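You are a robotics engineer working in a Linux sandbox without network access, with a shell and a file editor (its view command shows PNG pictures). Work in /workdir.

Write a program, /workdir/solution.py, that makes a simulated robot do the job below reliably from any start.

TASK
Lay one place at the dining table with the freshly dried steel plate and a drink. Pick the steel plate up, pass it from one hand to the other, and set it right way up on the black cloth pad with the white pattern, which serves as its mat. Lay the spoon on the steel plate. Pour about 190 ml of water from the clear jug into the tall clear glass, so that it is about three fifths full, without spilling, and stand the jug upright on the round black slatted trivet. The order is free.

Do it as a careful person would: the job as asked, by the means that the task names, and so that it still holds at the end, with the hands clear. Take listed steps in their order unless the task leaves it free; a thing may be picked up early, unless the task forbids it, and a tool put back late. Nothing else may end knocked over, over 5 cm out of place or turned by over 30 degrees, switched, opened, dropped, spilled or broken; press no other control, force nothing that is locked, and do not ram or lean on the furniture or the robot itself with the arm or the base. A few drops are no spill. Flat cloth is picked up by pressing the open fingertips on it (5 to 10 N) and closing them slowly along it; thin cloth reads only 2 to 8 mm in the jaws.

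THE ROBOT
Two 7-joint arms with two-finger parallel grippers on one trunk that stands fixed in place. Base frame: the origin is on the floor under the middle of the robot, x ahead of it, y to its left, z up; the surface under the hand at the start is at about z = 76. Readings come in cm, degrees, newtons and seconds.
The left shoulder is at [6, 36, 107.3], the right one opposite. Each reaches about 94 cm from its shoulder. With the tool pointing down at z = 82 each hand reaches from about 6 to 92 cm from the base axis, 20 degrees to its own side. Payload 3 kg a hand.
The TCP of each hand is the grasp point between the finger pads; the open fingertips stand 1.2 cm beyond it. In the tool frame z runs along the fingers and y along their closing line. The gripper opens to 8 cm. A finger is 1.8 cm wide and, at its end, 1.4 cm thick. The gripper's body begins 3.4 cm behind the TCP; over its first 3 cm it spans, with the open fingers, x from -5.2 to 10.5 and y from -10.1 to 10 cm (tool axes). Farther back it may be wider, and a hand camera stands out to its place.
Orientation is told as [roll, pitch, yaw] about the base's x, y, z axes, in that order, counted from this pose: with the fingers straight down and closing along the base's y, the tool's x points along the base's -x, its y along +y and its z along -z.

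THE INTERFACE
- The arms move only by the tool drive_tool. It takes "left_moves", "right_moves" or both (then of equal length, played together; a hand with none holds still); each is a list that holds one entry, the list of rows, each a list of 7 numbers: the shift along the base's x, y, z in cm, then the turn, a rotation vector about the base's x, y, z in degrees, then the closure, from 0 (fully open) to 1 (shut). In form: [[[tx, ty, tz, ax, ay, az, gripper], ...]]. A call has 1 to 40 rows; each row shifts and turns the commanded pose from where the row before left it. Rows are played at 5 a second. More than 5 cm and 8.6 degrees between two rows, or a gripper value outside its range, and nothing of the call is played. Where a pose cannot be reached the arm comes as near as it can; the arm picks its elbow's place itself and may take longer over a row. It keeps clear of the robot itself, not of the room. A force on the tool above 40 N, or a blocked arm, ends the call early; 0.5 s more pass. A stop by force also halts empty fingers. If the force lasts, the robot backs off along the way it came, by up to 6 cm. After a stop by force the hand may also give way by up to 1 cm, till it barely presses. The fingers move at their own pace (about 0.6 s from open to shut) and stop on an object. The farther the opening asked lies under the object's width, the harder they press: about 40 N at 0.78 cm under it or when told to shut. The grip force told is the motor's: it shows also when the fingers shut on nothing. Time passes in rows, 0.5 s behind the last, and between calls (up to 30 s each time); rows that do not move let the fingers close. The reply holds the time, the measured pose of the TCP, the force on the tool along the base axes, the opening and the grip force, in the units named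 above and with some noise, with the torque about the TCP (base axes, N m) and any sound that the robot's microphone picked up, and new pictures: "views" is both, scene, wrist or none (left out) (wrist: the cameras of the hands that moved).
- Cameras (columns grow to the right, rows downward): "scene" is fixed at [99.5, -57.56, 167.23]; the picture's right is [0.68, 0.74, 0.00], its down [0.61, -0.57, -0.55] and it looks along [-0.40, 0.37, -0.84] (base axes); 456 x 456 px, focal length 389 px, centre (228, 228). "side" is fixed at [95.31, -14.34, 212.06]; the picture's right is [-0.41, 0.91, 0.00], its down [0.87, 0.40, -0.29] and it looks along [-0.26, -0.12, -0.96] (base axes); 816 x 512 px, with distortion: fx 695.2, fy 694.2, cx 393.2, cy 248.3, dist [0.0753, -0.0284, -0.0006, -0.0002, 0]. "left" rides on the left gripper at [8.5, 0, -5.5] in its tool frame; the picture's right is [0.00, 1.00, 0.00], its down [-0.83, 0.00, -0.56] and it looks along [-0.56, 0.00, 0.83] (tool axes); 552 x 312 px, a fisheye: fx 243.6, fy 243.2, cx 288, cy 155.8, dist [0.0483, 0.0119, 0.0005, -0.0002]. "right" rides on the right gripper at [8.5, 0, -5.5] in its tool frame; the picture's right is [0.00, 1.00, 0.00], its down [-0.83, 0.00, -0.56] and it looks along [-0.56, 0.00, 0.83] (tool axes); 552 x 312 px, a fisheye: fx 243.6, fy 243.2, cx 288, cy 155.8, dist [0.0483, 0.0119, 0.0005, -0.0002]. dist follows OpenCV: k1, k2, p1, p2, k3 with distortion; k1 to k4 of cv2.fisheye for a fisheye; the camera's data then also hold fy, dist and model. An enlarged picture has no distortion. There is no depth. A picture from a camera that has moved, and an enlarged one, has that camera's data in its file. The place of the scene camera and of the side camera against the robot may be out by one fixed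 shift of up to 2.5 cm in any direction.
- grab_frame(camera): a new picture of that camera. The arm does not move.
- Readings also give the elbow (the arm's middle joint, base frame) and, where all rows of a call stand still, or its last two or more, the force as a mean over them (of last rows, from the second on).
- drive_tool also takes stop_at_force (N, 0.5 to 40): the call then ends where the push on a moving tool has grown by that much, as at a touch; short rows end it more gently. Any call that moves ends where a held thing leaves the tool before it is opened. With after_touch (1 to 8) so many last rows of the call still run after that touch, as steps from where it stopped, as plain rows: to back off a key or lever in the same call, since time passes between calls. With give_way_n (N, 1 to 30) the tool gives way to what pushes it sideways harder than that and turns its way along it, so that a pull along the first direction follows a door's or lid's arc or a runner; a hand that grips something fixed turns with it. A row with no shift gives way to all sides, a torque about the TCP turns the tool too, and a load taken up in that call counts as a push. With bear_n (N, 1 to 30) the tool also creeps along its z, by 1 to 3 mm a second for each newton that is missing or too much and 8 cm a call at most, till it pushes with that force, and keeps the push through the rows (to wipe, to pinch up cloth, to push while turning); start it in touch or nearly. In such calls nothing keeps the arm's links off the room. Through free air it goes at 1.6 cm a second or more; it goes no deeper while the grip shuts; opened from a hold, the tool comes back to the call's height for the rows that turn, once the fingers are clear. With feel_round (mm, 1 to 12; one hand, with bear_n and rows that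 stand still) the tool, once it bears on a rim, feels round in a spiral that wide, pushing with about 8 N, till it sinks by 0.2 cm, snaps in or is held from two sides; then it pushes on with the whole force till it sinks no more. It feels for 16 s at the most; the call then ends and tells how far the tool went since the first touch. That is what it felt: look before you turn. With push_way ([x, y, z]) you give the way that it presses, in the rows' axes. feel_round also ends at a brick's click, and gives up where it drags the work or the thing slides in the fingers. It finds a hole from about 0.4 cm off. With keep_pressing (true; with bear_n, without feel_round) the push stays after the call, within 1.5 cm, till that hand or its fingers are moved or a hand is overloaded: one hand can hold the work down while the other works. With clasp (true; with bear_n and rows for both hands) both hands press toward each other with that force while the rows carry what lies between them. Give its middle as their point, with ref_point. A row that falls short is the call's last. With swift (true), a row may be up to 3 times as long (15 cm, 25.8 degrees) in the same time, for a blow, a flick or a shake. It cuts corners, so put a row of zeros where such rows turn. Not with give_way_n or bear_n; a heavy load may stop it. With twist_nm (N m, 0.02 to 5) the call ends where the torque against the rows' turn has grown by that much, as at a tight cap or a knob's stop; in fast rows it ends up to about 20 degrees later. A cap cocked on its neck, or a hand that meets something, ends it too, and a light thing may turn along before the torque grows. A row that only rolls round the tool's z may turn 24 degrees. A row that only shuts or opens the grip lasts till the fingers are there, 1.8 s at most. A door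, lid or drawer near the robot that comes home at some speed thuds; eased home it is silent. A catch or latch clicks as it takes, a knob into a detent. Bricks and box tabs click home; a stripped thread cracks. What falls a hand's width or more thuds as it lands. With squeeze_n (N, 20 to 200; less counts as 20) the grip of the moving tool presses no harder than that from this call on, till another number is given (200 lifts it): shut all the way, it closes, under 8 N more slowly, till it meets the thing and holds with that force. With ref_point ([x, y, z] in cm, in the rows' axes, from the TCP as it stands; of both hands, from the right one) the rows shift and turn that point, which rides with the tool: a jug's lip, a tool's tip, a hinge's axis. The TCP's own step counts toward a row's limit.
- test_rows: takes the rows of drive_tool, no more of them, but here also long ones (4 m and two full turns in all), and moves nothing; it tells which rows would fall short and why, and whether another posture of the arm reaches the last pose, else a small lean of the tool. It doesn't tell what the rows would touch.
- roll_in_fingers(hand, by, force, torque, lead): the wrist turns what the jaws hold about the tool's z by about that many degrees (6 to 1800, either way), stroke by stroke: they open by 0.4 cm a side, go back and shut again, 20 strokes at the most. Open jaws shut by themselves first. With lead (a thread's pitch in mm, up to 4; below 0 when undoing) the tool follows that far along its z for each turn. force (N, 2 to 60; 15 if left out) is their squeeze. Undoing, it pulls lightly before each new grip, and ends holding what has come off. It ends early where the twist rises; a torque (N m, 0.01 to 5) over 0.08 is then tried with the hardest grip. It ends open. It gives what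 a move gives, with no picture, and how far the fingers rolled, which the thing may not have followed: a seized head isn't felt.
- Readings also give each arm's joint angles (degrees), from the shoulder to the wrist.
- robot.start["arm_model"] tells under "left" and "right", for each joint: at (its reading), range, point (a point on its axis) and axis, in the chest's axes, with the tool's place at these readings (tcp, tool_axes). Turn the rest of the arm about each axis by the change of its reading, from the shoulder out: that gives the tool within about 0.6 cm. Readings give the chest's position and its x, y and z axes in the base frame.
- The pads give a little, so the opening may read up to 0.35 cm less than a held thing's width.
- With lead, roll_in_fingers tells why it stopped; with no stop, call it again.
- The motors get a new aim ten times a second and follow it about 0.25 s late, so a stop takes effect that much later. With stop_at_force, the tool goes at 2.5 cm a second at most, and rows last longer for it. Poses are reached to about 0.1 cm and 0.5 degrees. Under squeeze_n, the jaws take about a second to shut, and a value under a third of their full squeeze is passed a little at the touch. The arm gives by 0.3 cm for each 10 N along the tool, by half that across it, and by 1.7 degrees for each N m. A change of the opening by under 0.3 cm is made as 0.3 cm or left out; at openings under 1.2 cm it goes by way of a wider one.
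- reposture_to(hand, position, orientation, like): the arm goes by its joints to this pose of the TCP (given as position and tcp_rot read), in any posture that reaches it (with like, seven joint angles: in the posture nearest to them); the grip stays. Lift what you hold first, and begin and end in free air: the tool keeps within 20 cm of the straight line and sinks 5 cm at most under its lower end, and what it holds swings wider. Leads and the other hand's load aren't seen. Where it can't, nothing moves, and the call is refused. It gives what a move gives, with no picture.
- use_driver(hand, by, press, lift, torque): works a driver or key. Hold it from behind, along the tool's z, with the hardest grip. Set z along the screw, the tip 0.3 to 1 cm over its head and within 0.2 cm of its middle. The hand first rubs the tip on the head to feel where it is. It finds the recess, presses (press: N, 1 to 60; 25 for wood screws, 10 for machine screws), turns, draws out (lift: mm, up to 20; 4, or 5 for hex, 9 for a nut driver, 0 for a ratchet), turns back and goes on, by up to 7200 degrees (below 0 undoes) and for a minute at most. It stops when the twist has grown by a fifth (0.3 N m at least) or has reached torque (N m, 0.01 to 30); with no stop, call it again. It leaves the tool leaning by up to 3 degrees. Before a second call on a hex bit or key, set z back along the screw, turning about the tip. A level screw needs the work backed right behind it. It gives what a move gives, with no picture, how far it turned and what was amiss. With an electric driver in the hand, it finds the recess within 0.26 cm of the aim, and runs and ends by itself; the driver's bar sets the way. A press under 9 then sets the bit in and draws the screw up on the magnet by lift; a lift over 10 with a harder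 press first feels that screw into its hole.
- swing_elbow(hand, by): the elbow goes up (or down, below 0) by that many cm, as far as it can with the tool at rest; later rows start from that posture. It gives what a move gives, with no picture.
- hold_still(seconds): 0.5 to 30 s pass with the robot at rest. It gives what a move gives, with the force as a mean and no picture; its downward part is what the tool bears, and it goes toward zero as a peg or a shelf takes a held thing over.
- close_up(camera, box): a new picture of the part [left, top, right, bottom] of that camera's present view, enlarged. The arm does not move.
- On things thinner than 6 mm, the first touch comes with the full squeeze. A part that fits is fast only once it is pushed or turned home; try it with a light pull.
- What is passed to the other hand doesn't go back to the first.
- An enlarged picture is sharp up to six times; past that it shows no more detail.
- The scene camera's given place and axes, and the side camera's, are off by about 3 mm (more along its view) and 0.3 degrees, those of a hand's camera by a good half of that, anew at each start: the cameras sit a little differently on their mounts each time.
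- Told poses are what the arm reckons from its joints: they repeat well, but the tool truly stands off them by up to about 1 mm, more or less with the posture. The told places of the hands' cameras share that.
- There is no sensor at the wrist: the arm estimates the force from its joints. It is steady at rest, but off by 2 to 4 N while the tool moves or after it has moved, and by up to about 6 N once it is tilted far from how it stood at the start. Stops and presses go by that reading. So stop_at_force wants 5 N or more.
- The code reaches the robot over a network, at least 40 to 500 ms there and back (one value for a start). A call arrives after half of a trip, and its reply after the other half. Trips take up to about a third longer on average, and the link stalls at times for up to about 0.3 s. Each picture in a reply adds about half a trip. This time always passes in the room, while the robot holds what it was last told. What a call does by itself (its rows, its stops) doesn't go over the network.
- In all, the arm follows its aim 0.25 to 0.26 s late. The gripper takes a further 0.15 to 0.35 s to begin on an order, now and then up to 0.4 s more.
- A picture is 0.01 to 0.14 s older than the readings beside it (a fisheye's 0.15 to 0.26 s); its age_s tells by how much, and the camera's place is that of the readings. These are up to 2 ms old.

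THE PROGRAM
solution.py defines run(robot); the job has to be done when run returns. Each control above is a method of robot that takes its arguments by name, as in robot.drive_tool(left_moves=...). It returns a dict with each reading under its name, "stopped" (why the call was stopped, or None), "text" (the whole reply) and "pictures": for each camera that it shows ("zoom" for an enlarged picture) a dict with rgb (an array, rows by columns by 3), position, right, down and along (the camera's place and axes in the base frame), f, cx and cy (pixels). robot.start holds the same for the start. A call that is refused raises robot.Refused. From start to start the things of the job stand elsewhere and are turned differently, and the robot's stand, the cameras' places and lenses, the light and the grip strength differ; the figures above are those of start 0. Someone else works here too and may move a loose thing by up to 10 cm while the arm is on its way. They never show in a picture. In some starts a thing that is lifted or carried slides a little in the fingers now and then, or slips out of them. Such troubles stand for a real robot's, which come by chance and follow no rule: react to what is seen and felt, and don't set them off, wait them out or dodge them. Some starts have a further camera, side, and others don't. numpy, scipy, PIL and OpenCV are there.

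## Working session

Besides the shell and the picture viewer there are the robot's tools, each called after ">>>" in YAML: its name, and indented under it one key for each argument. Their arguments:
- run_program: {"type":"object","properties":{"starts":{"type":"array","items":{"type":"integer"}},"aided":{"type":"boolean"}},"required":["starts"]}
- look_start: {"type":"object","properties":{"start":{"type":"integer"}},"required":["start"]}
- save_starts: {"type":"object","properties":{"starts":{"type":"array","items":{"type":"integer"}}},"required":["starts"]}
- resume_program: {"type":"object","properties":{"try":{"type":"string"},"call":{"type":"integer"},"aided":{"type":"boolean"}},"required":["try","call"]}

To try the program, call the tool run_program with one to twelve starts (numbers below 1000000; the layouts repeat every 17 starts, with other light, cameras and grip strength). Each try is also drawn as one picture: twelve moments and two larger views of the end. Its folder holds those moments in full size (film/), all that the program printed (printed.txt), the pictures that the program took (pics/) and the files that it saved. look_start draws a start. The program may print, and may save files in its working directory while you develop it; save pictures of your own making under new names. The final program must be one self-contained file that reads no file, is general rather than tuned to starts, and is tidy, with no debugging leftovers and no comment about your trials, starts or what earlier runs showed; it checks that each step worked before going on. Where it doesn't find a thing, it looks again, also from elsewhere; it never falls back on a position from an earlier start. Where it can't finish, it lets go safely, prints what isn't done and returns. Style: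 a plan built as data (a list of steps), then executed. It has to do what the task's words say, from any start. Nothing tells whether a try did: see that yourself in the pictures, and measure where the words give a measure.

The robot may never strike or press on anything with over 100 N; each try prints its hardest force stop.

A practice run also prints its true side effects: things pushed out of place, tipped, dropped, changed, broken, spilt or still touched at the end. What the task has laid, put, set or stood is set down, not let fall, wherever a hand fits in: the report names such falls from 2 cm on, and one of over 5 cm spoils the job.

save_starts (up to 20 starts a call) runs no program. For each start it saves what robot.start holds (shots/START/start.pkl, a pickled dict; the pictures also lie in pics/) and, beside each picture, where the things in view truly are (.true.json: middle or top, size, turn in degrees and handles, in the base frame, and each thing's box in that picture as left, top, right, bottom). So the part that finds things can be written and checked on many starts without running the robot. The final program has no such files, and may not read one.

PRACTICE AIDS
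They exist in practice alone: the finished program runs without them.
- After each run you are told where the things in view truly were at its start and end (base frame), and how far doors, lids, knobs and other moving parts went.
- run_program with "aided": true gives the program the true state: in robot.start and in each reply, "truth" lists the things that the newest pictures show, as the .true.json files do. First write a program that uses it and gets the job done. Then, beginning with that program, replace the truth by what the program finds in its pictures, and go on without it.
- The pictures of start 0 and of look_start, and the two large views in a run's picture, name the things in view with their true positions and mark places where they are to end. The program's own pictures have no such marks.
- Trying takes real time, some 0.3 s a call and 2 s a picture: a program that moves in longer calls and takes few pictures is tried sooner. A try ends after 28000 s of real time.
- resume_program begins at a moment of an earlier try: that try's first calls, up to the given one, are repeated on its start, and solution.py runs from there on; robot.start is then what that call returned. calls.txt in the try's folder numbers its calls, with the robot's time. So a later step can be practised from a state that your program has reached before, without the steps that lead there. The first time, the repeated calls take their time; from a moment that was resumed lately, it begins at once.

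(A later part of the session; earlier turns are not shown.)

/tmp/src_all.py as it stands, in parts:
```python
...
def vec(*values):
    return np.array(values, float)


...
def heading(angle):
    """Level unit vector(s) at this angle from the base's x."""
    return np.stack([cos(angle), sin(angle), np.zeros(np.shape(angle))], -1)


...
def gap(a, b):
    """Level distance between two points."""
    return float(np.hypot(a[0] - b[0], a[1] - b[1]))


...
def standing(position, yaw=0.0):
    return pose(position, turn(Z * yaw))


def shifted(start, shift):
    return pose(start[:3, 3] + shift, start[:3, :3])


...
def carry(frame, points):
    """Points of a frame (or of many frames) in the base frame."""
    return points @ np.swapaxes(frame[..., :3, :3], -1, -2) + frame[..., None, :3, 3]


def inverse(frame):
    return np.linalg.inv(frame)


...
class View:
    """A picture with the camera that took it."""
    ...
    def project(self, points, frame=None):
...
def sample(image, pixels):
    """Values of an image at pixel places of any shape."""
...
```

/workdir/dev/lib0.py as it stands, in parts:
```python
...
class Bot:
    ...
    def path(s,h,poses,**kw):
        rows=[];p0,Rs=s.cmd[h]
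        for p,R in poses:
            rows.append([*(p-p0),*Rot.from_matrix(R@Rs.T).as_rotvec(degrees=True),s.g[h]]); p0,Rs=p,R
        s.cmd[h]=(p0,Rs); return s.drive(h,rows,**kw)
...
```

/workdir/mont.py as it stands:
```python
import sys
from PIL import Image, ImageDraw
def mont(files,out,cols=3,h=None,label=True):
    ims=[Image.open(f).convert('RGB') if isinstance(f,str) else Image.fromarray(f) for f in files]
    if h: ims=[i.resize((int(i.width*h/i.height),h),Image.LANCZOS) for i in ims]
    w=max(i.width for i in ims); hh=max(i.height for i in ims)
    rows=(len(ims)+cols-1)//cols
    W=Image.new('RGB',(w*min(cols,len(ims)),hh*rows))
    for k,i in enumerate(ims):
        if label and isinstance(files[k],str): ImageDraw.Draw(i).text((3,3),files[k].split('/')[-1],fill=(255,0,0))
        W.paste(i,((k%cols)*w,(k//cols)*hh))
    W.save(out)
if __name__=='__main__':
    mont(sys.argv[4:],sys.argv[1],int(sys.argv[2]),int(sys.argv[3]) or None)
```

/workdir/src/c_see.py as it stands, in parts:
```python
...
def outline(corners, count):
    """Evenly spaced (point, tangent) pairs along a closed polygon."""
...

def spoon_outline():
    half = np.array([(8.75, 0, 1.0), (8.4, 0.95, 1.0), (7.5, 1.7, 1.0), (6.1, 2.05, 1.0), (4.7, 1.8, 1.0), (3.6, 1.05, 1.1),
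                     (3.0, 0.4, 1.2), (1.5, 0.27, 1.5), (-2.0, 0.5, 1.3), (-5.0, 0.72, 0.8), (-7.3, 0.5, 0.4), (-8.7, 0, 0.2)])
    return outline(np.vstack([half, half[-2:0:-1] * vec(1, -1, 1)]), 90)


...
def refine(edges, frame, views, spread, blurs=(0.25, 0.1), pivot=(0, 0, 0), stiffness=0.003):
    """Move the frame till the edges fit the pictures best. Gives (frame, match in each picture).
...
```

>>> run_program:
  starts: [3,5,1,2]
  aided: true

```text
start 3: the program ran to its end; ended at 452 s after 300 calls; force stops 0; side effects: none; picture: runs/025_start3/film.png
truly, at the start (base frame, cm): steel plate middle [44.3, -41.0, 77.4], turned 176.0 degrees; pot holder middle [38.5, -12.9, 76.9]; spoon middle [60.0, 3.0, 76.8], turned -90.0 degrees; water jug middle [68.0, -47.4, 86.5], turned -90.0 degrees; tall glass middle [53.4, -16.8, 82.3], turned -66.0 degrees; trivet middle [69.0, -11.0, 76.9], turned -90.0 degrees
truly, at the end (base frame, cm): steel plate middle [38.1, -12.5, 79.2], turned 146.0 degrees; pot holder middle [38.6, -12.8, 76.9]; spoon middle [36.1, -13.3, 79.8], turned 29.0 degrees; water jug middle [67.2, -12.3, 88.3], turned -143.0 degrees; tall glass middle [53.4, -16.8, 82.3], turned -66.0 degrees; trivet middle [69.0, -11.0, 76.9], turned -90.0 degrees; lid middle [74.9, 2.4, 77.1], turned -44.0 degrees
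The place is laid, with 184 ml in the glass.

start 5: the program ran to its end; ended at 461 s after 299 calls; force stops 0; side effects: none; picture: runs/025_start5/film.png
truly, at the start (base frame, cm): steel plate middle [50.1, -45.4, 77.4], turned -172.0 degrees; pot holder middle [43.5, -17.9, 76.9]; spoon middle [65.0, -2.0, 76.8], turned -90.0 degrees; water jug middle [73.0, -52.4, 86.5], turned -90.0 degrees; tall glass middle [72.4, -19.8, 82.3], turned 105.0 degrees; trivet middle [91.0, -19.3, 76.9], turned 67.0 degrees; lid middle [79.9, -2.6, 77.1], turned -44.0 degrees; toothpick tube middle [81.3, -1.1, 77.1], turned -44.0 degrees; bag of snacks middle [84.6, 10.4, 79.2]; bag of rolls middle [80.3, 28.0, 79.0]
truly, at the end (base frame, cm): steel plate middle [43.7, -17.7, 79.2], turned 151.0 degrees; pot holder middle [43.5, -17.9, 76.9]; spoon middle [41.6, -17.6, 79.8], turned -1.0 degrees; water jug middle [88.6, -21.3, 88.3], turned 179.0 degrees; tall glass middle [72.4, -19.8, 82.3], turned 105.0 degrees; trivet middle [91.0, -19.3, 76.9], turned 67.0 degrees
The place is laid, with 187 ml in the glass.

start 1: the program ran to its end; ended at 468 s after 343 calls; force stops 1, the hardest at 40 N; side effects: water jug is still touched; picture: runs/025_start1/film.png
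truly, at the start (base frame, cm): steel plate middle [51.0, -33.0, 77.4], turned -90.0 degrees; pot holder middle [48.5, -7.9, 76.9]; spoon middle [70.0, 8.0, 76.8], turned -90.0 degrees; water jug middle [78.0, -42.4, 86.5], turned -90.0 degrees; tall glass middle [67.9, -23.4, 82.3], turned 15.0 degrees; trivet middle [92.0, -8.2, 76.9], turned 151.0 degrees
truly, at the end (base frame, cm): steel plate middle [49.0, -8.0, 79.2], turned -123.0 degrees; pot holder middle [48.5, -7.9, 76.9]; spoon middle [46.3, -7.9, 79.8], turned 0.0 degrees; water jug middle [75.0, -42.1, 105.6], turned -132.0 degrees; tall glass middle [67.9, -23.4, 82.3], turned 15.0 degrees; trivet middle [92.0, -8.2, 76.9], turned 151.0 degrees; red cloth middle [100.8, -35.1, 77.3], its own corners [[95.7, -22.0, 76.3], [93.1, -36.9, 76.6], [95.1, -44.2, 78.3], [106.6, -24.9, 78.1]], 51% lying open; lid middle [84.9, 7.4, 77.1], turned -44.0 degrees
pick_jug: the right hand was stopped: stopped in row 4 (right hand): the force on the tool passed its limit at 40 N (the readings are from after the stop); the commanded pose is now the measured one
pick_jug: the jug was not found
pick_jug: the jug was not found
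pick_jug: the jug was not found
pick_jug: the jug was not found
Not done: glass filled, jug on the trivet

start 2: the program ran to its end; ended at 529 s after 300 calls; force stops 0; side effects: none; picture: runs/025_start2/film.png
truly, at the start (base frame, cm): steel plate middle [51.0, -38.0, 77.4], turned -90.0 degrees; pot holder middle [48.5, -12.9, 76.9]; spoon middle [70.0, 3.0, 76.8], turned -90.0 degrees; water jug middle [74.8, -34.4, 86.5], turned 55.0 degrees; tall glass middle [94.3, -14.4, 82.3], turned 74.0 degrees; trivet middle [79.0, -11.0, 76.9], turned -90.0 degrees
truly, at the end (base frame, cm): steel plate middle [48.7, -12.7, 79.2], turned -124.0 degrees; pot holder middle [48.6, -12.9, 76.9]; spoon middle [45.8, -12.9, 79.8], turned -1.0 degrees; water jug middle [77.3, -12.2, 88.3], turned -144.0 degrees; tall glass middle [94.3, -14.4, 82.3], turned 74.0 degrees; trivet middle [79.0, -11.0, 76.9], turned -90.0 degrees
The place is laid, with 184 ml in the glass.
```

```bash
cd /workdir; for n in 3 5 1 2; do echo "### $n"; sed -n '/== pick_jug/,$p' runs/025_start$n/log.txt | grep -v "  grip\|measure" | cut -c1-230 | head -32; grep "MOVED\|held\|TROUBLE" runs/025_start$n/log.txt | grep -v jug | cut -c1-200; done
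```

```text
### 3
[130] == pick_jug t 193.3 cpu 17
[147]  way turn the jug right -120 merit 9.1 of 2 [ -26.   15.   12.   95.   -3.   71. -102.]
[150]   refine [0.49] shift [0.3 0.5 0. ] turn [0.  0.  0.1]
[166]  way the jug's handle right (0, -1, 24) merit 80.4 of 1 [-16.  -4. -18. 137.  93.  85. -44.]
[169]   refine [0.53] shift [ 0.3 -0.2  0. ] turn [0.  0.  1.3]
[175]   held jug right err(tool) [-0.2 -2.8 -0. ] w 6.63 tilt 2/3 yaw 151/146.0
[176]   held jug right err(tool) [ -0.3 -15.3   0.1] w 6.63 tilt 5/3 yaw 151/146.0
[176] == pour t 289.3 cpu 25
[177]   held jug right err(tool) [-0.1 -0.3 -0.1] w 6.63 tilt 5/3 yaw 151/146.0
[183]   held jug right err(tool) [-3.1 -0.  -0.6] w 6.63 tilt 5/4 yaw 151/156.0
[184]   held jug right err(tool) [-3.1 -0.3 -1.1] w 6.67 tilt 5/4 yaw 161/166.0
[185]   held jug right err(tool) [-2.9 -0.2 -1.6] w 6.67 tilt 5/3 yaw 171/176.0
[186]   held jug right err(tool) [-2.8 -0.3 -2.1] w 6.67 tilt 4/3 yaw -179/-174.0
[188]   held jug right err(tool) [-2.1 -0.4 -2.8] w 6.67 tilt 3/2 yaw -160/-154.0
[190]   held jug right err(tool) [-1.4 -0.4 -3.3] w 6.67 tilt 2/1 yaw -140/-135.0
[191]   held jug right err(tool) [ 0.  -0.6 -0.2] w 6.67 tilt 1/2 yaw -130/-135.0
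[193]  way watch the glass left (280, 60, 36, -60) merit 25.7 of 119 [-14.  11.  34. 122.  54.  60. -45.]
[195]   refine [0.34] shift [-0.2  0.2  0. ] turn [0. 0. 0.]
[196]   held jug right err(tool) [-5.3  9.7  0.9] w 6.67 tilt 0/43 yaw -130/-136.0
[197]   held jug right err(tool) [-0.2 -0.3  0. ] w 6.67 tilt 44/42 yaw -130/-136.0
[198]   refine [0.45] shift [-0.4  0.2  0.4] turn [-0.2  2.1 -1.3]
[198]  in hand jug True w 6.67 err [ 0.2 -0.  -0.1] tilt 41.9/42 yaw -132/-136.0
[201]   held jug right err(tool) [-0.2  0.5 -0.3] w 6.67 tilt 42/47 yaw -132/-135.0
[202]   held jug right err(tool) [-0.2  0.  -0.2] w 6.67 tilt 46/47 yaw -130/-135.0
[240]  water 0 tilt 68.0/69
[244]  water 0 tilt 70.7/71
[245]   held jug right err(tool) [-0.7 -0.4 -0.2] w 6.67 tilt 71/74 yaw -130/-140.0
[246]   held jug right err(tool) [-0.2  0.  -0.2] w 6.67 tilt 73/74 yaw -129/-140.0
[248]  water 0 tilt 73.1/74
[252]  water 51 tilt 75.4/76
[256]  water 120 tilt 77.3/78
[260]  water 165 tilt 78.9/80
[54]   held plate right err(tool) [-0.2 -1.6  3.7] w 0.34 tilt 11/17 yaw -100/180.0
[55]   held plate right err(tool) [-0.2  0.8 -0.5] w 0.31 tilt 11/17 yaw -100/180.0
[57]   held plate right err(tool) [ -0.5 -33.   -3.2] w 0.31 tilt 16/8 yaw -100/-169.0
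[58]   held plate right err(tool) [-0.2 -0.2  0.1] w 0.28 tilt 8/8 yaw -90/-169.0
[71]   held plate left err(tool) [ 0.1 -0.3 -0.1] w 0.22 tilt 7/7 yaw 90/-169.0
[83]   held plate left err(tool) [-10.8  -0.1   0.3] w 0.22 tilt 8/18 yaw 90/146.0
[84]   held plate left err(tool) [ -0.  -11.1  -4.6] w 0.22 tilt 18/18 yaw 45/146.0
[85]   held plate left err(tool) [-0.  -2.7 -1. ] w 0.22 tilt 18/17 yaw 45/146.0
[86]   held plate left err(tool) [-0.  -0.   0.2] w 0.22 tilt 18/17 yaw 45/146.0
[87]   held plate left err(tool) [-0.  -0.8  0.4] w 0.22 tilt 18/14 yaw 45/146.0
[88]   held plate left err(tool) [-0.1  0.5  0.4] w 0.4 tilt 21/8 yaw 45/146.0
[89]   held plate left err(tool) [-0.   2.8  0.8] w 0.78 tilt 27/4 yaw 45/146.0
[114]   held spoon right err(tool) [ 0.3 -0.   3. ] w 0.68 tilt 0/1 yaw -90/-91.0
[115]   held spoon right err(tool) [ 0.3 -0.1 15.1] w 0.68 tilt 0/1 yaw -90/-91.0
[116]   held spoon right err(tool) [ 0.3 -0.   0. ] w 0.68 tilt 0/1 yaw -90/-91.0
[122]   held spoon right err(tool) [-16.1 -24.1   1.4] w 0.68 tilt 0/11 yaw -90/29.0
[123]   held spoon right err(tool) [ -1.2   0.1 -13.2] w 0.62 tilt 7/11 yaw 30/30.0
[124]   held spoon right err(tool) [ 0.2  0.  -2.6] w 0.62 tilt 7/9 yaw 30/29.0
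### 5
[130] == pick_jug t 197.3 cpu 17
[147]  way turn the jug right -120 merit 8.9 of 2 [ -20.   28.    2.   74.   -1.   78. -107.]
[150]   refine [0.47] shift [-0.1 -0.2  0. ] turn [0.  0.  0.2]
[166]  way the jug's handle right (0, -1, 24) merit 75.2 of 1 [-21.   9. -16. 122.  93.  91. -40.]
[169]   refine [0.52] shift [0.  0.3 0. ] turn [0.  0.  0.2]
[175]   held jug right err(tool) [-0.1 -3.   0.3] w 6.32 tilt 4/3 yaw 153/147.0
[176]   held jug right err(tool) [ -0.3 -15.2   0.3] w 6.64 tilt 5/3 yaw 153/147.0
[176] == pour t 293.3 cpu 23
[177]   held jug right err(tool) [-0.1 -0.3  0.2] w 6.64 tilt 5/3 yaw 153/147.0
[183]   held jug right err(tool) [-2.3 -0.  -1.8] w 6.64 tilt 5/4 yaw 153/157.0
[185]   held jug right err(tool) [-1.8 -0.3 -2.5] w 6.64 tilt 5/3 yaw 172/176.0
[186]   held jug right err(tool) [-1.3 -0.3 -2.7] w 6.64 tilt 4/3 yaw -178/-174.0
[188]   held jug right err(tool) [-0.7 -0.3 -2.9] w 6.64 tilt 3/1 yaw -159/-155.0
[190]   held jug right err(tool) [-0.1 -0.7  0.3] w 6.64 tilt 1/1 yaw -140/-146.0
[192]  way watch the glass left (300, 60, 36, 0) merit 25.4 of 98 [-13.  19.  48. 119.  12.  16. -41.]
[194]   refine [0.32] shift [ 0.  -0.2  0. ] turn [0. 0. 0.]
[195]   held jug right err(tool) [-5.3  9.7  1.3] w 6.64 tilt 0/43 yaw -140/-148.0
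[196]   held jug right err(tool) [-0.1 -0.3  0.3] w 6.64 tilt 44/43 yaw -140/-148.0
[197]   refine [0.4] shift [-0.1  0.3  0.4] turn [-0.7  1.7 -1.3]
[197]  in hand jug True w 6.64 err [ 0.1 -0.1  0.1] tilt 42.3/43 yaw -142/-148.0
[200]   held jug right err(tool) [ 0.3  0.6 -0.5] w 6.64 tilt 42/47 yaw -142/-146.0
[201]   held jug right err(tool) [-0.   0.1 -0.1] w 6.64 tilt 46/47 yaw -140/-146.0
[239]  water 0 tilt 67.8/68
[243]  water 0 tilt 70.6/71
[247]  water 0 tilt 72.8/73
[251]  water 44 tilt 75.2/75
[255]  water 105 tilt 77.1/77
[259]  water 165 tilt 79.2/80
[263]  water 189 tilt 79.7/80
[264]   held jug right err(tool) [ 3.2  2.7 -0.6] w 6.64 tilt 80/44 yaw -140/-146.0
[265]   held jug right err(tool) [ 0.1  0.1 -0.1] w 6.64 tilt 43/44 yaw -140/-146.0
[266]  water 187 tilt 43.6/44
[54]   held plate right err(tool) [ 0.5 -2.   4. ] w 0.44 tilt 11/14 yaw -100/-174.0
[55]   held plate right err(tool) [ 0.5  0.4 -0.2] w 0.42 tilt 12/14 yaw -100/-174.0
[57]   held plate right err(tool) [ -8.  -30.3  -3.9] w 0.4 tilt 14/4 yaw -100/-164.0
[58]   held plate right err(tool) [ 0.4  0.5 -0.7] w 0.38 tilt 8/4 yaw -90/-164.0
[68]   held plate right err(tool) [0.1 0.2 0.3] w 0.38 tilt 4/4 yaw -90/-164.0
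[71]   held plate left err(tool) [ 0.  -0.1 -0.2] w 0.22 tilt 4/4 yaw 90/-164.0
[83]   held plate left err(tool) [-3.8  0.8 -0.5] w 0.22 tilt 4/18 yaw 90/150.0
[84]   held plate left err(tool) [ -0.1 -10.8  -5.1] w 0.22 tilt 18/18 yaw 45/150.0
[85]   held plate left err(tool) [-0.1 -2.5 -1.1] w 0.22 tilt 18/18 yaw 45/151.0
[86]   held plate left err(tool) [-0.1  0.1  0. ] w 0.22 tilt 18/18 yaw 45/151.0
[87]   held plate left err(tool) [-0.1 -0.6  0. ] w 0.22 tilt 18/14 yaw 45/151.0
[88]   held plate left err(tool) [-0.3  0.8  0.1] w 0.4 tilt 21/9 yaw 45/151.0
[89]   held plate left err(tool) [-0.3  2.9  0.5] w 0.76 tilt 27/4 yaw 45/150.0
[114]   held spoon right err(tool) [0.3 0.1 2.9] w 0.68 tilt 0/1 yaw -90/-90.0
[115]   held spoon right err(tool) [ 0.3  0.1 15.1] w 0.68 tilt 0/1 yaw -90/-90.0
[116]   held spoon right err(tool) [ 0.3  0.1 -0. ] w 0.68 tilt 0/1 yaw -90/-90.0
[122]   held spoon right err(tool) [-15.2 -23.4   1. ] w 0.68 tilt 0/8 yaw -90/0.0
[123]   held spoon right err(tool) [ -1.4  -0.  -13.5] w 0.68 tilt 7/8 yaw -0/0.0
[124]   held spoon right err(tool) [-0.   0.  -2.5] w 0.68 tilt 7/8 yaw -0/0.0
### 1
[130] == pick_jug t 196.8 cpu 16
[147]  way turn the jug right -45 merit 10.1 of 4 [-14.  33.   8.  66.  -4.  81. -96.]
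[150]   refine [0.46] shift [0.4 0.4 0. ] turn [ 0.   0.  -0.1]
[166]  way the jug's handle right (0, 1, 24) merit 79.8 of 1 [   2.   -3.    3.  135. -128.   55.   54.]
[169]   refine [0.54] shift [0.1 0.3 0. ] turn [ 0.   0.  -0.6]
[175]   held jug right err(tool) [-0.3  0.6 -0.4] w 6.37 tilt 3/2 yaw -132/-133.0
[177]   held jug right err(tool) [-0.4 19.  -0.3] w 6.4 tilt 4/4 yaw -132/-132.0
[177] == pick_jug t 287.8 cpu 22
[178]   held jug right err(tool) [-0.2  0.4 -0.5] w 6.65 tilt 5/4 yaw -132/-132.0
[217] TROUBLE the jug was not found
[219] == pick_jug t 335.5 cpu 27
[259] TROUBLE the jug was not found
[261] == pick_jug t 379.9 cpu 32
[301] TROUBLE the jug was not found
[302] == pick_jug t 423.5 cpu 37
[342] TROUBLE the jug was not found
[343] end t 468.2 {'name': 'tall glass', 'centre': [67.9, -23.4, 82.3], 'size': [6.8, 6.6, 12.5], 'yaw': 15.0, 'tilt': 0, 'foot_top_z': [76.0, 88.5]}
[54]   held plate right err(tool) [ 0.3 -1.8  3.8] w 0.32 tilt 11/16 yaw -100/-89.0
[55]   held plate right err(tool) [ 0.3  0.7 -0.5] w 0.32 tilt 11/16 yaw -100/-89.0
[57]   held plate right err(tool) [ -3.5 -29.4  -1.6] w 0.32 tilt 16/8 yaw -100/-99.0
[58]   held plate right err(tool) [0.3 0.2 0. ] w 0.32 tilt 8/8 yaw -110/-99.0
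[71]   held plate left err(tool) [ 0.1 -0.1 -0.2] w 0.21 tilt 8/8 yaw 70/-99.0
[83]   held plate left err(tool) [-2.4  0.3 -1.1] w 0.21 tilt 8/18 yaw 70/-123.0
[84]   held plate left err(tool) [  0.1 -11.   -4.7] w 0.21 tilt 18/18 yaw 45/-123.0
[85]   held plate left err(tool) [ 0.2 -2.6 -1. ] w 0.21 tilt 18/18 yaw 45/-123.0
[86]   held plate left err(tool) [0.3 0.1 0.2] w 0.21 tilt 18/18 yaw 45/-123.0
[87]   held plate left err(tool) [ 0.3 -0.6  0.1] w 0.21 tilt 18/14 yaw 45/-123.0
[88]   held plate left err(tool) [0.4 0.7 0.2] w 0.42 tilt 21/8 yaw 45/-124.0
[89]   held plate left err(tool) [0.4 3.  0.6] w 0.8 tilt 27/4 yaw 45/-124.0
[114]   held spoon right err(tool) [ 0.4 -0.   2.9] w 0.7 tilt 0/1 yaw -90/-90.0
[115]   held spoon right err(tool) [ 0.4 -0.  15.1] w 0.7 tilt 0/1 yaw -90/-90.0
[116]   held spoon right err(tool) [ 0.4 -0.1 -0. ] w 0.7 tilt 0/1 yaw -90/-90.0
[122]   held spoon right err(tool) [-15.5 -23.7   1.1] w 0.7 tilt 0/8 yaw -90/0.0
[123]   held spoon right err(tool) [ -1.3   0.  -13.4] w 0.7 tilt 8/8 yaw -0/0.0
[124]   held spoon right err(tool) [-0.   0.  -2.6] w 0.7 tilt 8/8 yaw -0/0.0
[175] TROUBLE the right hand was stopped: stopped in row 4 (right hand): the force on the tool passed its limit at 40 N (the readings are from after the stop); the commanded pose is now the measured o
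### 2
[130] == pick_jug t 221.2 cpu 17
[147]  way turn the jug right 120 merit 7.0 of 2 [  2.  33.   4.  67.  -2.  81. -50.]
[150]   refine [0.51] shift [-0.3  0.   0. ] turn [0.  0.  0.3]
[166]  way the jug's handle right (0, 1, 24) merit 78.1 of 2 [ 16.  29.  15.  93. -81. 116.  36.]
[169]   refine [0.54] shift [ 0.3 -0.3  0. ] turn [0.  0.  0.1]
[175]   held jug right err(tool) [-0.2  3.  -0.4] w 6.43 tilt 3/3 yaw 177/176.0
[176]   held jug right err(tool) [-0.6 15.3 -0.3] w 6.62 tilt 5/3 yaw 177/176.0
[176] == pour t 330.3 cpu 21
[177]   held jug right err(tool) [-0.2  0.3 -0.4] w 6.62 tilt 5/3 yaw 177/176.0
[183]   held jug right err(tool) [2.6 0.1 1.2] w 6.62 tilt 5/4 yaw 177/-174.0
[184]   held jug right err(tool) [2.7 0.4 0.6] w 6.66 tilt 6/3 yaw -174/-165.0
[186]   held jug right err(tool) [ 2.7  0.5 -0.4] w 6.66 tilt 4/2 yaw -156/-147.0
[188]   held jug right err(tool) [ 2.3  0.4 -1.2] w 6.66 tilt 3/1 yaw -137/-128.0
[190]   held jug right err(tool) [ 1.7  0.2 -1.8] w 6.66 tilt 2/0 yaw -119/-110.0
[191]   held jug right err(tool) [-0.2  0.9 -0.4] w 6.66 tilt 1/2 yaw -110/-110.0
[192]   held jug right err(tool) [-0.3  0.2 -0.3] w 6.66 tilt 0/1 yaw -110/-110.0
[193]  way watch the glass left (320, 60, 36, -60) merit 25.2 of 64 [-10.  45.  40.  86.  28.  26.  -1.]
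[195]   refine [0.28] shift [ 0.3 -0.1  0. ] turn [0. 0. 0.]
[196]   held jug right err(tool) [-5.5 -9.7  0.2] w 6.66 tilt 0/43 yaw -110/-110.0
[197]   held jug right err(tool) [-0.4  0.2 -0.3] w 6.66 tilt 44/43 yaw -110/-110.0
[198]   refine [0.46] shift [0.2 0.3 0.2] turn [-0.   1.  -0.5]
[198]  in hand jug True w 6.66 err [-0.  -0.1 -0. ] tilt 43.1/43 yaw -111/-110.0
[201]   held jug right err(tool) [ 0.5 -0.3  0.3] w 6.66 tilt 43/46 yaw -111/-109.0
[217]   held jug right err(tool) [-0.1  0.3  0.1] w 6.66 tilt 54/56 yaw -110/-109.0
[240]  water 0 tilt 68.4/68
[244]  water 0 tilt 70.9/71
[248]  water 0 tilt 73.6/73
[252]  water 52 tilt 75.9/76
[256]  water 116 tilt 77.9/78
[260]  water 163 tilt 79.5/79
[264]  water 188 tilt 80.2/80
[265]   held jug right err(tool) [ 3.3 -2.6 -0.2] w 6.66 tilt 80/44 yaw -111/-109.0
[54]   held plate right err(tool) [ 0.  -1.7  3.8] w 0.32 tilt 11/17 yaw -100/-89.0
[55]   held plate right err(tool) [ 0.1  0.8 -0.4] w 0.29 tilt 12/17 yaw -100/-89.0
[57]   held plate right err(tool) [ -4.2 -29.4  -2.3] w 0.29 tilt 15/6 yaw -100/-99.0
[58]   held plate right err(tool) [-0.2  0.2 -0.2] w 0.29 tilt 8/6 yaw -110/-99.0
[71]   held plate left err(tool) [ 0.1 -0.1 -0.2] w 0.22 tilt 8/7 yaw 70/-99.0
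[83]   held plate left err(tool) [-3.3  0.4 -1.5] w 0.22 tilt 8/17 yaw 70/-123.0
[84]   held plate left err(tool) [ -0.4 -10.8  -5. ] w 0.22 tilt 18/17 yaw 45/-123.0
[85]   held plate left err(tool) [-0.3 -2.6 -1.3] w 0.22 tilt 18/17 yaw 45/-123.0
[86]   held plate left err(tool) [-0.4  0.1 -0.1] w 0.22 tilt 18/17 yaw 45/-123.0
[87]   held plate left err(tool) [-0.3 -0.6 -0.1] w 0.22 tilt 18/13 yaw 45/-124.0
[88]   held plate left err(tool) [-0.3  0.8 -0.1] w 0.38 tilt 21/8 yaw 45/-124.0
[89]   held plate left err(tool) [-0.3  3.   0.4] w 0.77 tilt 27/4 yaw 45/-124.0
[114]   held spoon right err(tool) [0.4 0.  3. ] w 0.64 tilt 0/1 yaw -90/-89.0
[115]   held spoon right err(tool) [ 0.5  0.1 15.1] w 0.64 tilt 0/1 yaw -90/-89.0
[116]   held spoon right err(tool) [0.5 0.  0.1] w 0.64 tilt 0/1 yaw -90/-89.0
[122]   held spoon right err(tool) [-15.5 -24.1   1.3] w 0.64 tilt 0/9 yaw -90/0.0
[123]   held spoon right err(tool) [ -1.1   0.1 -13.4] w 0.64 tilt 7/10 yaw -0/-1.0
[124]   held spoon right err(tool) [ 0.2 -0.1 -2.6] w 0.64 tilt 7/10 yaw -0/-1.0
```

```bash
cd /workdir && sed -n '/jug.s handle/,/== pick_jug/p' runs/025_start1/log.txt | cut -c1-330; sed -n 168,180p runs/025_start1/calls.txt; ls runs/025_start1/pics | sed -n '60,200p' | tr '\n' ' '; ls runs/025_start1/film; grep "grip right 0 " runs/025_start[235]/log.txt | grep "w 6"
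```

```text
[166]  way the jug's handle right (0, 1, 24) merit 79.8 of 1 [   2.   -3.    3.  135. -128.   55.   54.]
[167]   grip right 0.75 w 2.03 F 0.0 [ 3.1  0.8 -0.1] z 112.8
[169]   refine [0.54] shift [0.1 0.3 0. ] turn [ 0.   0.  -0.6]
[174]   grip right 0 w 6.37 F 0.0 [ 2.5  1.8 -0.6] z 88.8
[175]   held jug right err(tool) [-0.3  0.6 -0.4] w 6.37 tilt 3/2 yaw -132/-133.0
[175]   text drive_tool ['stopped in row 4 (right hand): the force on the tool passed its limit at 40 N (the readings are from after the stop); the commanded pose is now the measured one']
[175] TROUBLE the right hand was stopped: stopped in row 4 (right hand): the force on the tool passed its limit at 40 N (the readings are from after the stop); the commanded pose is now the measured one
[177]   held jug right err(tool) [-0.4 19.  -0.3] w 6.4 tilt 4/4 yaw -132/-132.0
[177] == pick_jug t 287.8 cpu 22
168 262.6 s hold_still
169 262.7 s close_up
170 271.4 s drive_tool
171 273.7 s drive_tool
172 273.8 s grab_frame
173 277.3 s drive_tool
174 283.5 s drive_tool
175 284.7 s drive_tool
176 285.8 s hold_still
177 287.8 s drive_tool
178 290.4 s reposture_to
179 291.2 s drive_tool
180 292.3 s hold_still
179_zoom.png 192_zoom.json 192_zoom.png 201_zoom.json 201_zoom.png 204_right.json 204_right.png 215_zoom.json 215_zoom.png 219_zoom.json 219_zoom.png 223_left.json 223_left.png 227_left.json 227_left.png 232_zoom.json 232_zoom.png 236_zoom.json 236_zoom.png 240_left.json 240_left.png 244_zoom.json 244_zoom.png 249_zoom.json 249_zoom.png 253_zoom.json 253_zoom.png 259_zoom.json 259_zoom.png 263_zoom.json 263_zoom.png 268_left.json 268_left.png 272_left.json 272_left.png 276_zoom.json 276_zoom.png 280_zoom.json 280_zoom.png 285_left.json 285_left.png 289_zoom.json 289_zoom.png 293_zoom.json 293_zoom.png 297_zoom.json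 297_zoom.png 304_zoom.json 304_zoom.png 308_zoom.json 308_zoom.png 312_left.json 312_left.png 316_left.json 316_left.png 320_zoom.json 320_zoom.png 325_zoom.json 325_zoom.png 329_left.json 329_left.png 333_zoom.json 333_zoom.png 337_zoom.json 337_zoom.png 341_zoom.json 341_zoom.png 347_zoom.json 347_zoom.png 351_zoom.json 351_zoom.png 355_left.json 355_left.png 359_left.json 359_left.png 363_zoom.json 363_zoom.png 368_zoom.json 368_zoom.png 372_left.json 372_left.png 376_zoom.json 376_zoom.png 380_zoom.json 380_zoom.png 384_zoom.json 384_zoom.png 00_0s.png
01_26s.png
02_49s.png
03_75s.png
04_101s.png
05_126s.png
06_153s.png
07_194s.png
08_248s.png
09_310s.png
10_383s.png
11_468s.png
runs/025_start2/log.txt:[174]   grip right 0 w 6.43 F 0.0 [ 0.7 -3.4 -3.4] z 88.8
runs/025_start3/log.txt:[174]   grip right 0 w 6.63 F 0.1 [ 0.9 -2.9 -3.8] z 88.8
runs/025_start5/log.txt:[174]   grip right 0 w 6.32 F 0.0 [ 4.7  2.6 -0.7] z 88.8
```

View /workdir/runs/025_start1/film.png

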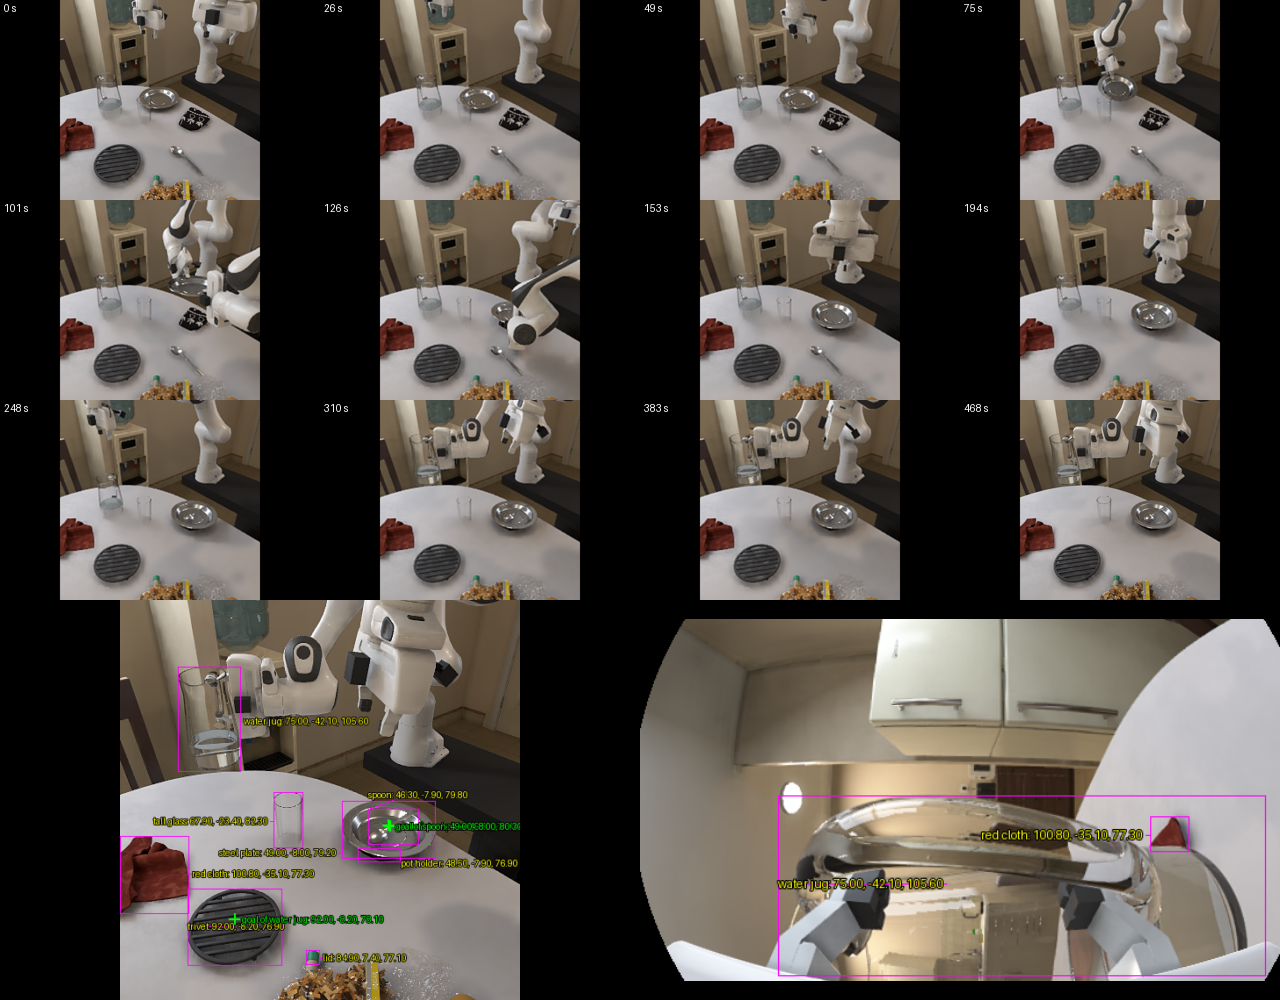

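```bash
cd /workdir && fs=""; for n in 1 2 3 5; do f=$(ls runs/025_start$n/pics/*_right.png | awk -F'[/_]' '{print $0, $5}' | awk '$2>150 && $2<230' | tail -1 | cut -d' ' -f1); fs="$fs $f"; done; echo $fs; python mont.py /tmp/v/a.png 2 420 $fs
```

```text
runs/025_start1/pics/204_right.png runs/025_start2/pics/205_right.png runs/025_start3/pics/204_right.png runs/025_start5/pics/205_right.png
```

View /tmp/v/a.png

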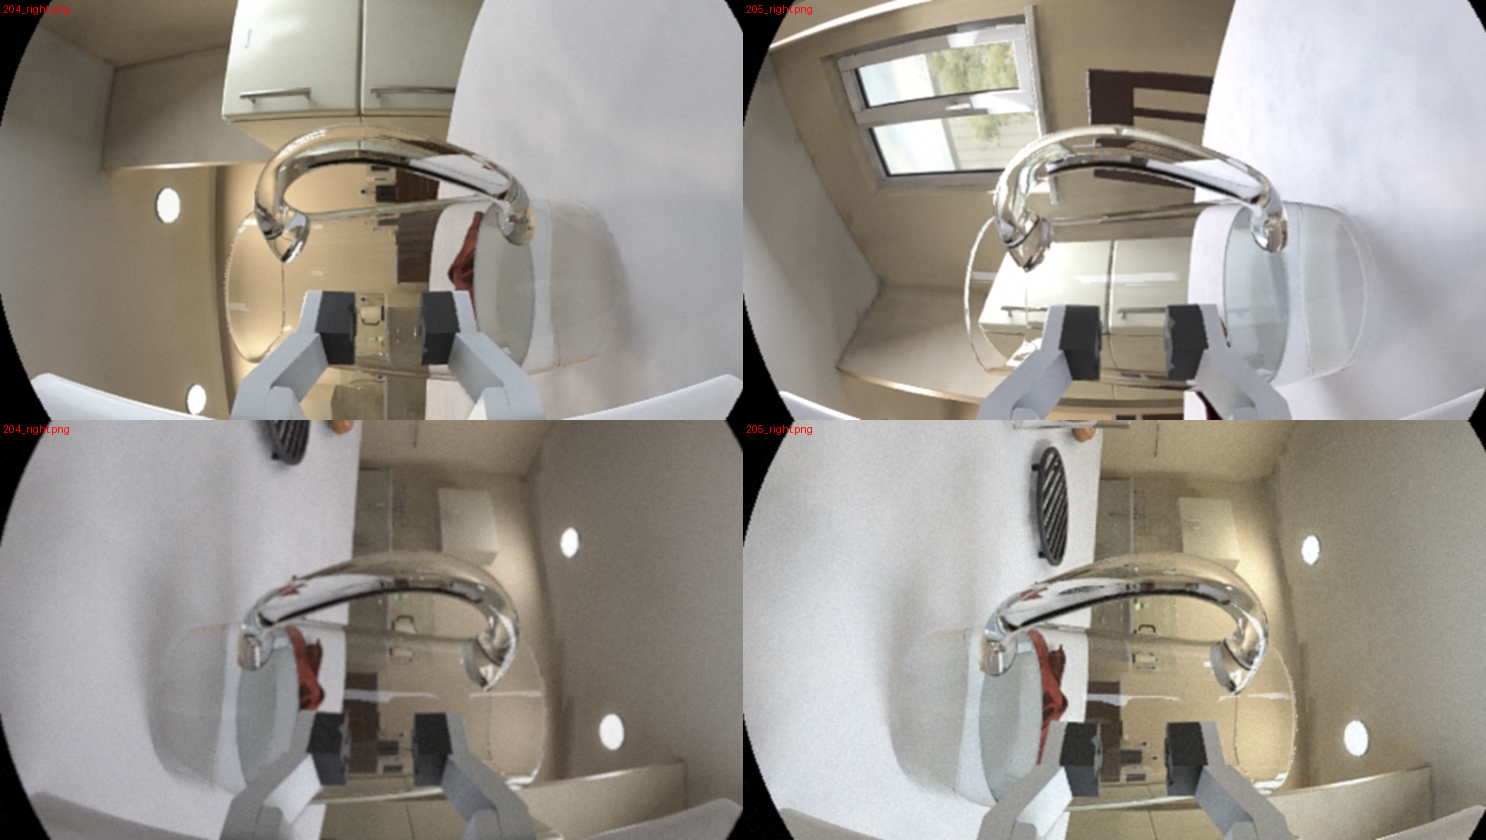

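```bash
cd /workdir && cat runs/025_start3/pics/204_right.json | head -c 600; echo; for n in 1 2 3 5; do grep "measure jug" runs/025_start$n/log.txt | sed -n 3p; done; cat > /tmp/t.py <<'EOF'
import sys,json,re; sys.path.insert(0,'/workdir/dev'); from kv import *
from PIL import Image
def load(f):
    d=json.load(open(f[:-4]+'.json')); d['rgb']=np.array(Image.open(f).convert('RGB')); return View(d)
S=[]
for n,k in ((1,204),(2,205),(3,204),(5,205)):
    v=load(f'/workdir/runs/025_start{n}/pics/{k}_right.png')
    T=pickle.load(open(f'/workdir/runs/025_start{n}/keep/169_refine.pkl','rb'))[4]['water jug']
    S.append((v,standing(vec(*T['centre'][:2],76)-2.2*heading(T['yaw']),T['yaw'])))
if __name__=='__main__':
  ims=[]
  for v,F in S:
    s=np.sign((inverse(F)@v.frame)[1,3])
    xs,zs=np.meshgrid(np.arange(3,13,.025),np.arange(22,4,-.025))
    im=sample(v.rgb,v.project(carry(F,np.dstack([xs,0*xs+0.0*s,zs]).reshape(-1,3)).reshape(*xs.shape,3))).copy()
    for x in range(3,13): cv2.line(im,((x-3)*40,0),((x-3)*40,720),(255,0,0) if x%5==0 else (0,120,255),1)
    for z in range(4,23): cv2.line(im,(0,(22-z)*40),(400,(22-z)*40),(255,0,0) if z%5==0 else (0,120,255),1)
    ims.append(im)
  mont(ims,'/tmp/v/a.png',4)
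EOF
cp /tmp/t.py dev/t_handle.py; python /tmp/t.py
```

```text
{"position": [46.95, -45.52, 88.9], "right": [0.0005, 0.0066, 1.0], "down": [0.2796, -0.9601, 0.0063], "along": [0.9602, 0.2796, -0.0023], "f": 243.6, "cx": 288.0, "cy": 155.8, "fy": 243.2, "dist": [0.0483, 0.0119, 0.0005, -0.0002], "model": "fisheye", "age_s": 0.192}
[161]  measure jug 0.58 [ 76.8 -40.   76. ] yaw -134 err [-0.3  0.1] yaw 0.7 true z 86.5 tilt 0
[161]  measure jug 0.65 [ 73.6 -36.3  76. ] yaw 174 err [0.1 0.1] yaw -0.0 true z 86.5 tilt 0
[161]  measure jug 0.65 [ 67.4 -45.1  76. ] yaw 148 err [-0.3 -0. ] yaw -1.5 true z 86.5 tilt 0
[161]  measure jug 0.58 [ 72.9 -49.7  76. ] yaw 150 err [-0.1  0.3] yaw -0.8 true z 86.5 tilt 0
```

View /tmp/v/a.png

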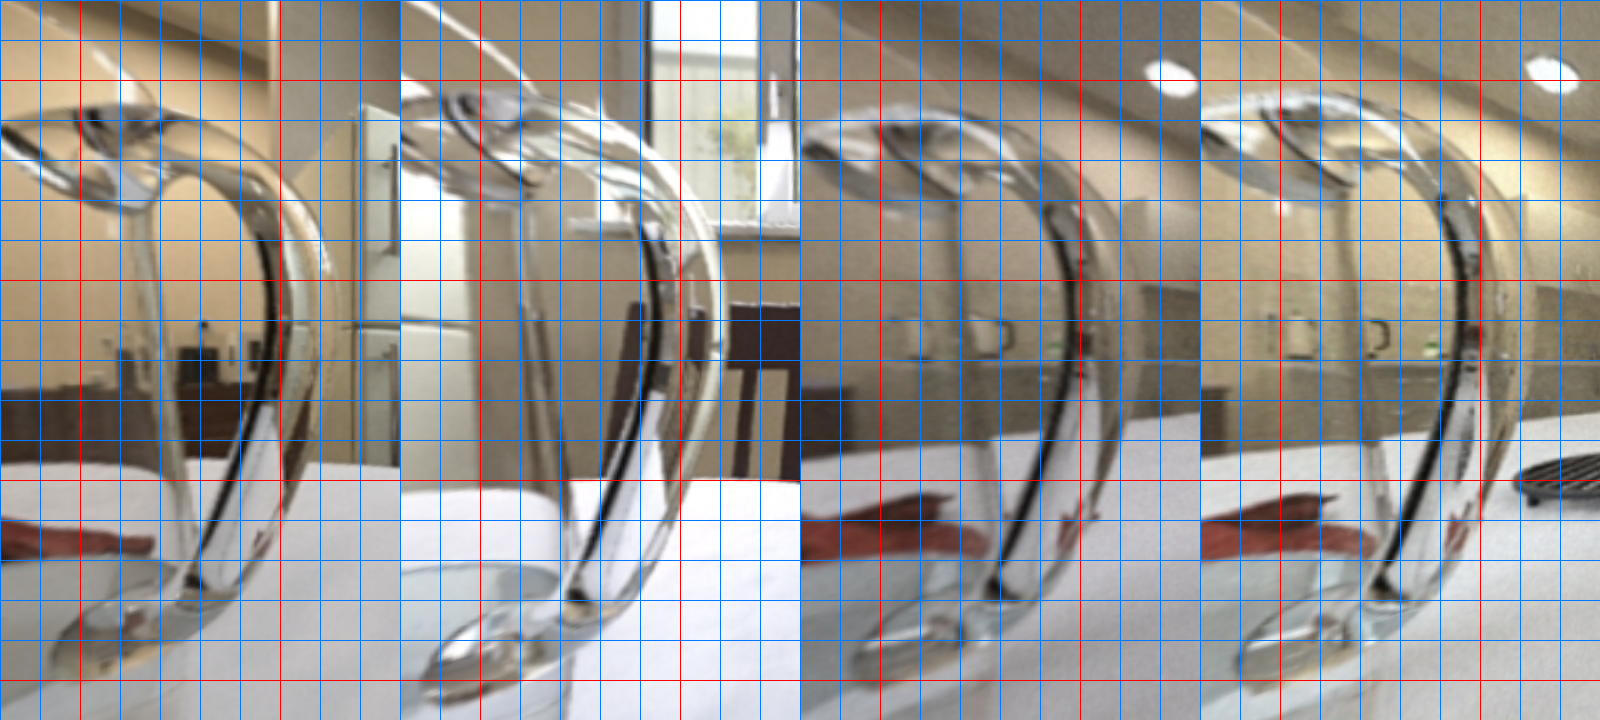

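```bash
cd /workdir && python - <<'EOF'
p='src/c_see.py'; s=open(p).read()
s=s.replace('''def spoon_outline():''','''def jug_handle():
    """Its inner edge, its middle and its outer edge, as seen from the side."""
    inner = np.array([(7.9, 7.6), (8.8, 10.0), (9.55, 12.0), (9.75, 14.0), (9.65, 15.5), (9.2, 16.8), (8.3, 17.8)])
    outer = np.array([(9.0, 7.3), (10.3, 9.7), (11.1, 12.0), (11.4, 14.0), (11.15, 16.0), (10.3, 17.5), (8.8, 18.8)])
    corners = np.vstack([inner, (0.7 * inner + 0.3 * outer)[::-1], outer, inner[::-1]])
    return outline(corners @ np.array([X, Z]), 120)


def spoon_outline():''')
open(p,'w').write(s)
EOF
cat > /tmp/t2.py <<'EOF'
import sys; sys.path.insert(0,'/workdir/dev'); from t_handle import *
np.set_printoptions(suppress=True,precision=1,linewidth=200)
E=jug_handle(); r=np.random.default_rng(0)
for v,F in S:
    out=[]
    for d in [0,0,.5,1,2,2,3,3,4,4,6,6,8,8]:
        sh=heading(r.uniform(0,360))*d; G_=shifted(F,sh)
        fr,(m,)=refine(E,G_,[v],(.3,.3,0.1,0,0,0),(.3,.12))
        out.append('%g:%.2f/%.1f'%(d,m,gap(fr[:3,3],G_[:3,3])))
        if d==0: e=(inverse(F)@fr)[:3,3]
    print(e,' '.join(out))
EOF
python /tmp/t2.py
```

```text
[-0.3  0.3 -0. ] 0:0.41/0.4 0:0.41/0.4 0.5:0.42/0.2 1:0.42/0.2 2:0.42/1.7 2:0.43/0.8 3:0.24/1.4 3:0.27/1.9 4:0.20/1.0 4:0.44/0.9 6:-0.01/0.3 6:0.44/1.1 8:0.02/0.7 8:0.12/0.3
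[-0.5  0.1 -0.1] 0:0.41/0.5 0:0.41/0.5 0.5:0.41/0.3 1:0.30/0.1 2:0.32/0.6 2:0.28/0.5 3:0.16/0.7 3:0.11/0.5 4:0.10/0.8 4:0.10/0.4 6:0.10/1.7 6:0.04/0.2 8:0.12/0.8 8:0.11/1.4
[-0.2 -0.1  0. ] 0:0.38/0.2 0:0.38/0.2 0.5:0.38/0.4 1:0.38/1.0 2:0.41/0.9 2:0.36/1.6 3:0.28/1.1 3:-0.03/0.3 4:0.17/1.3 4:0.05/1.2 6:0.14/1.4 6:0.00/0.1 8:0.07/0.4 8:0.01/0.5
[-0.2  0.   0. ] 0:0.39/0.2 0:0.39/0.2 0.5:0.39/0.6 1:0.40/0.6 2:0.40/1.9 2:0.36/0.9 3:0.41/0.5 3:0.39/2.7 4:0.02/0.4 4:-0.05/0.4 6:0.07/0.4 6:0.44/0.1 8:0.05/0.3 8:0.18/1.7
```

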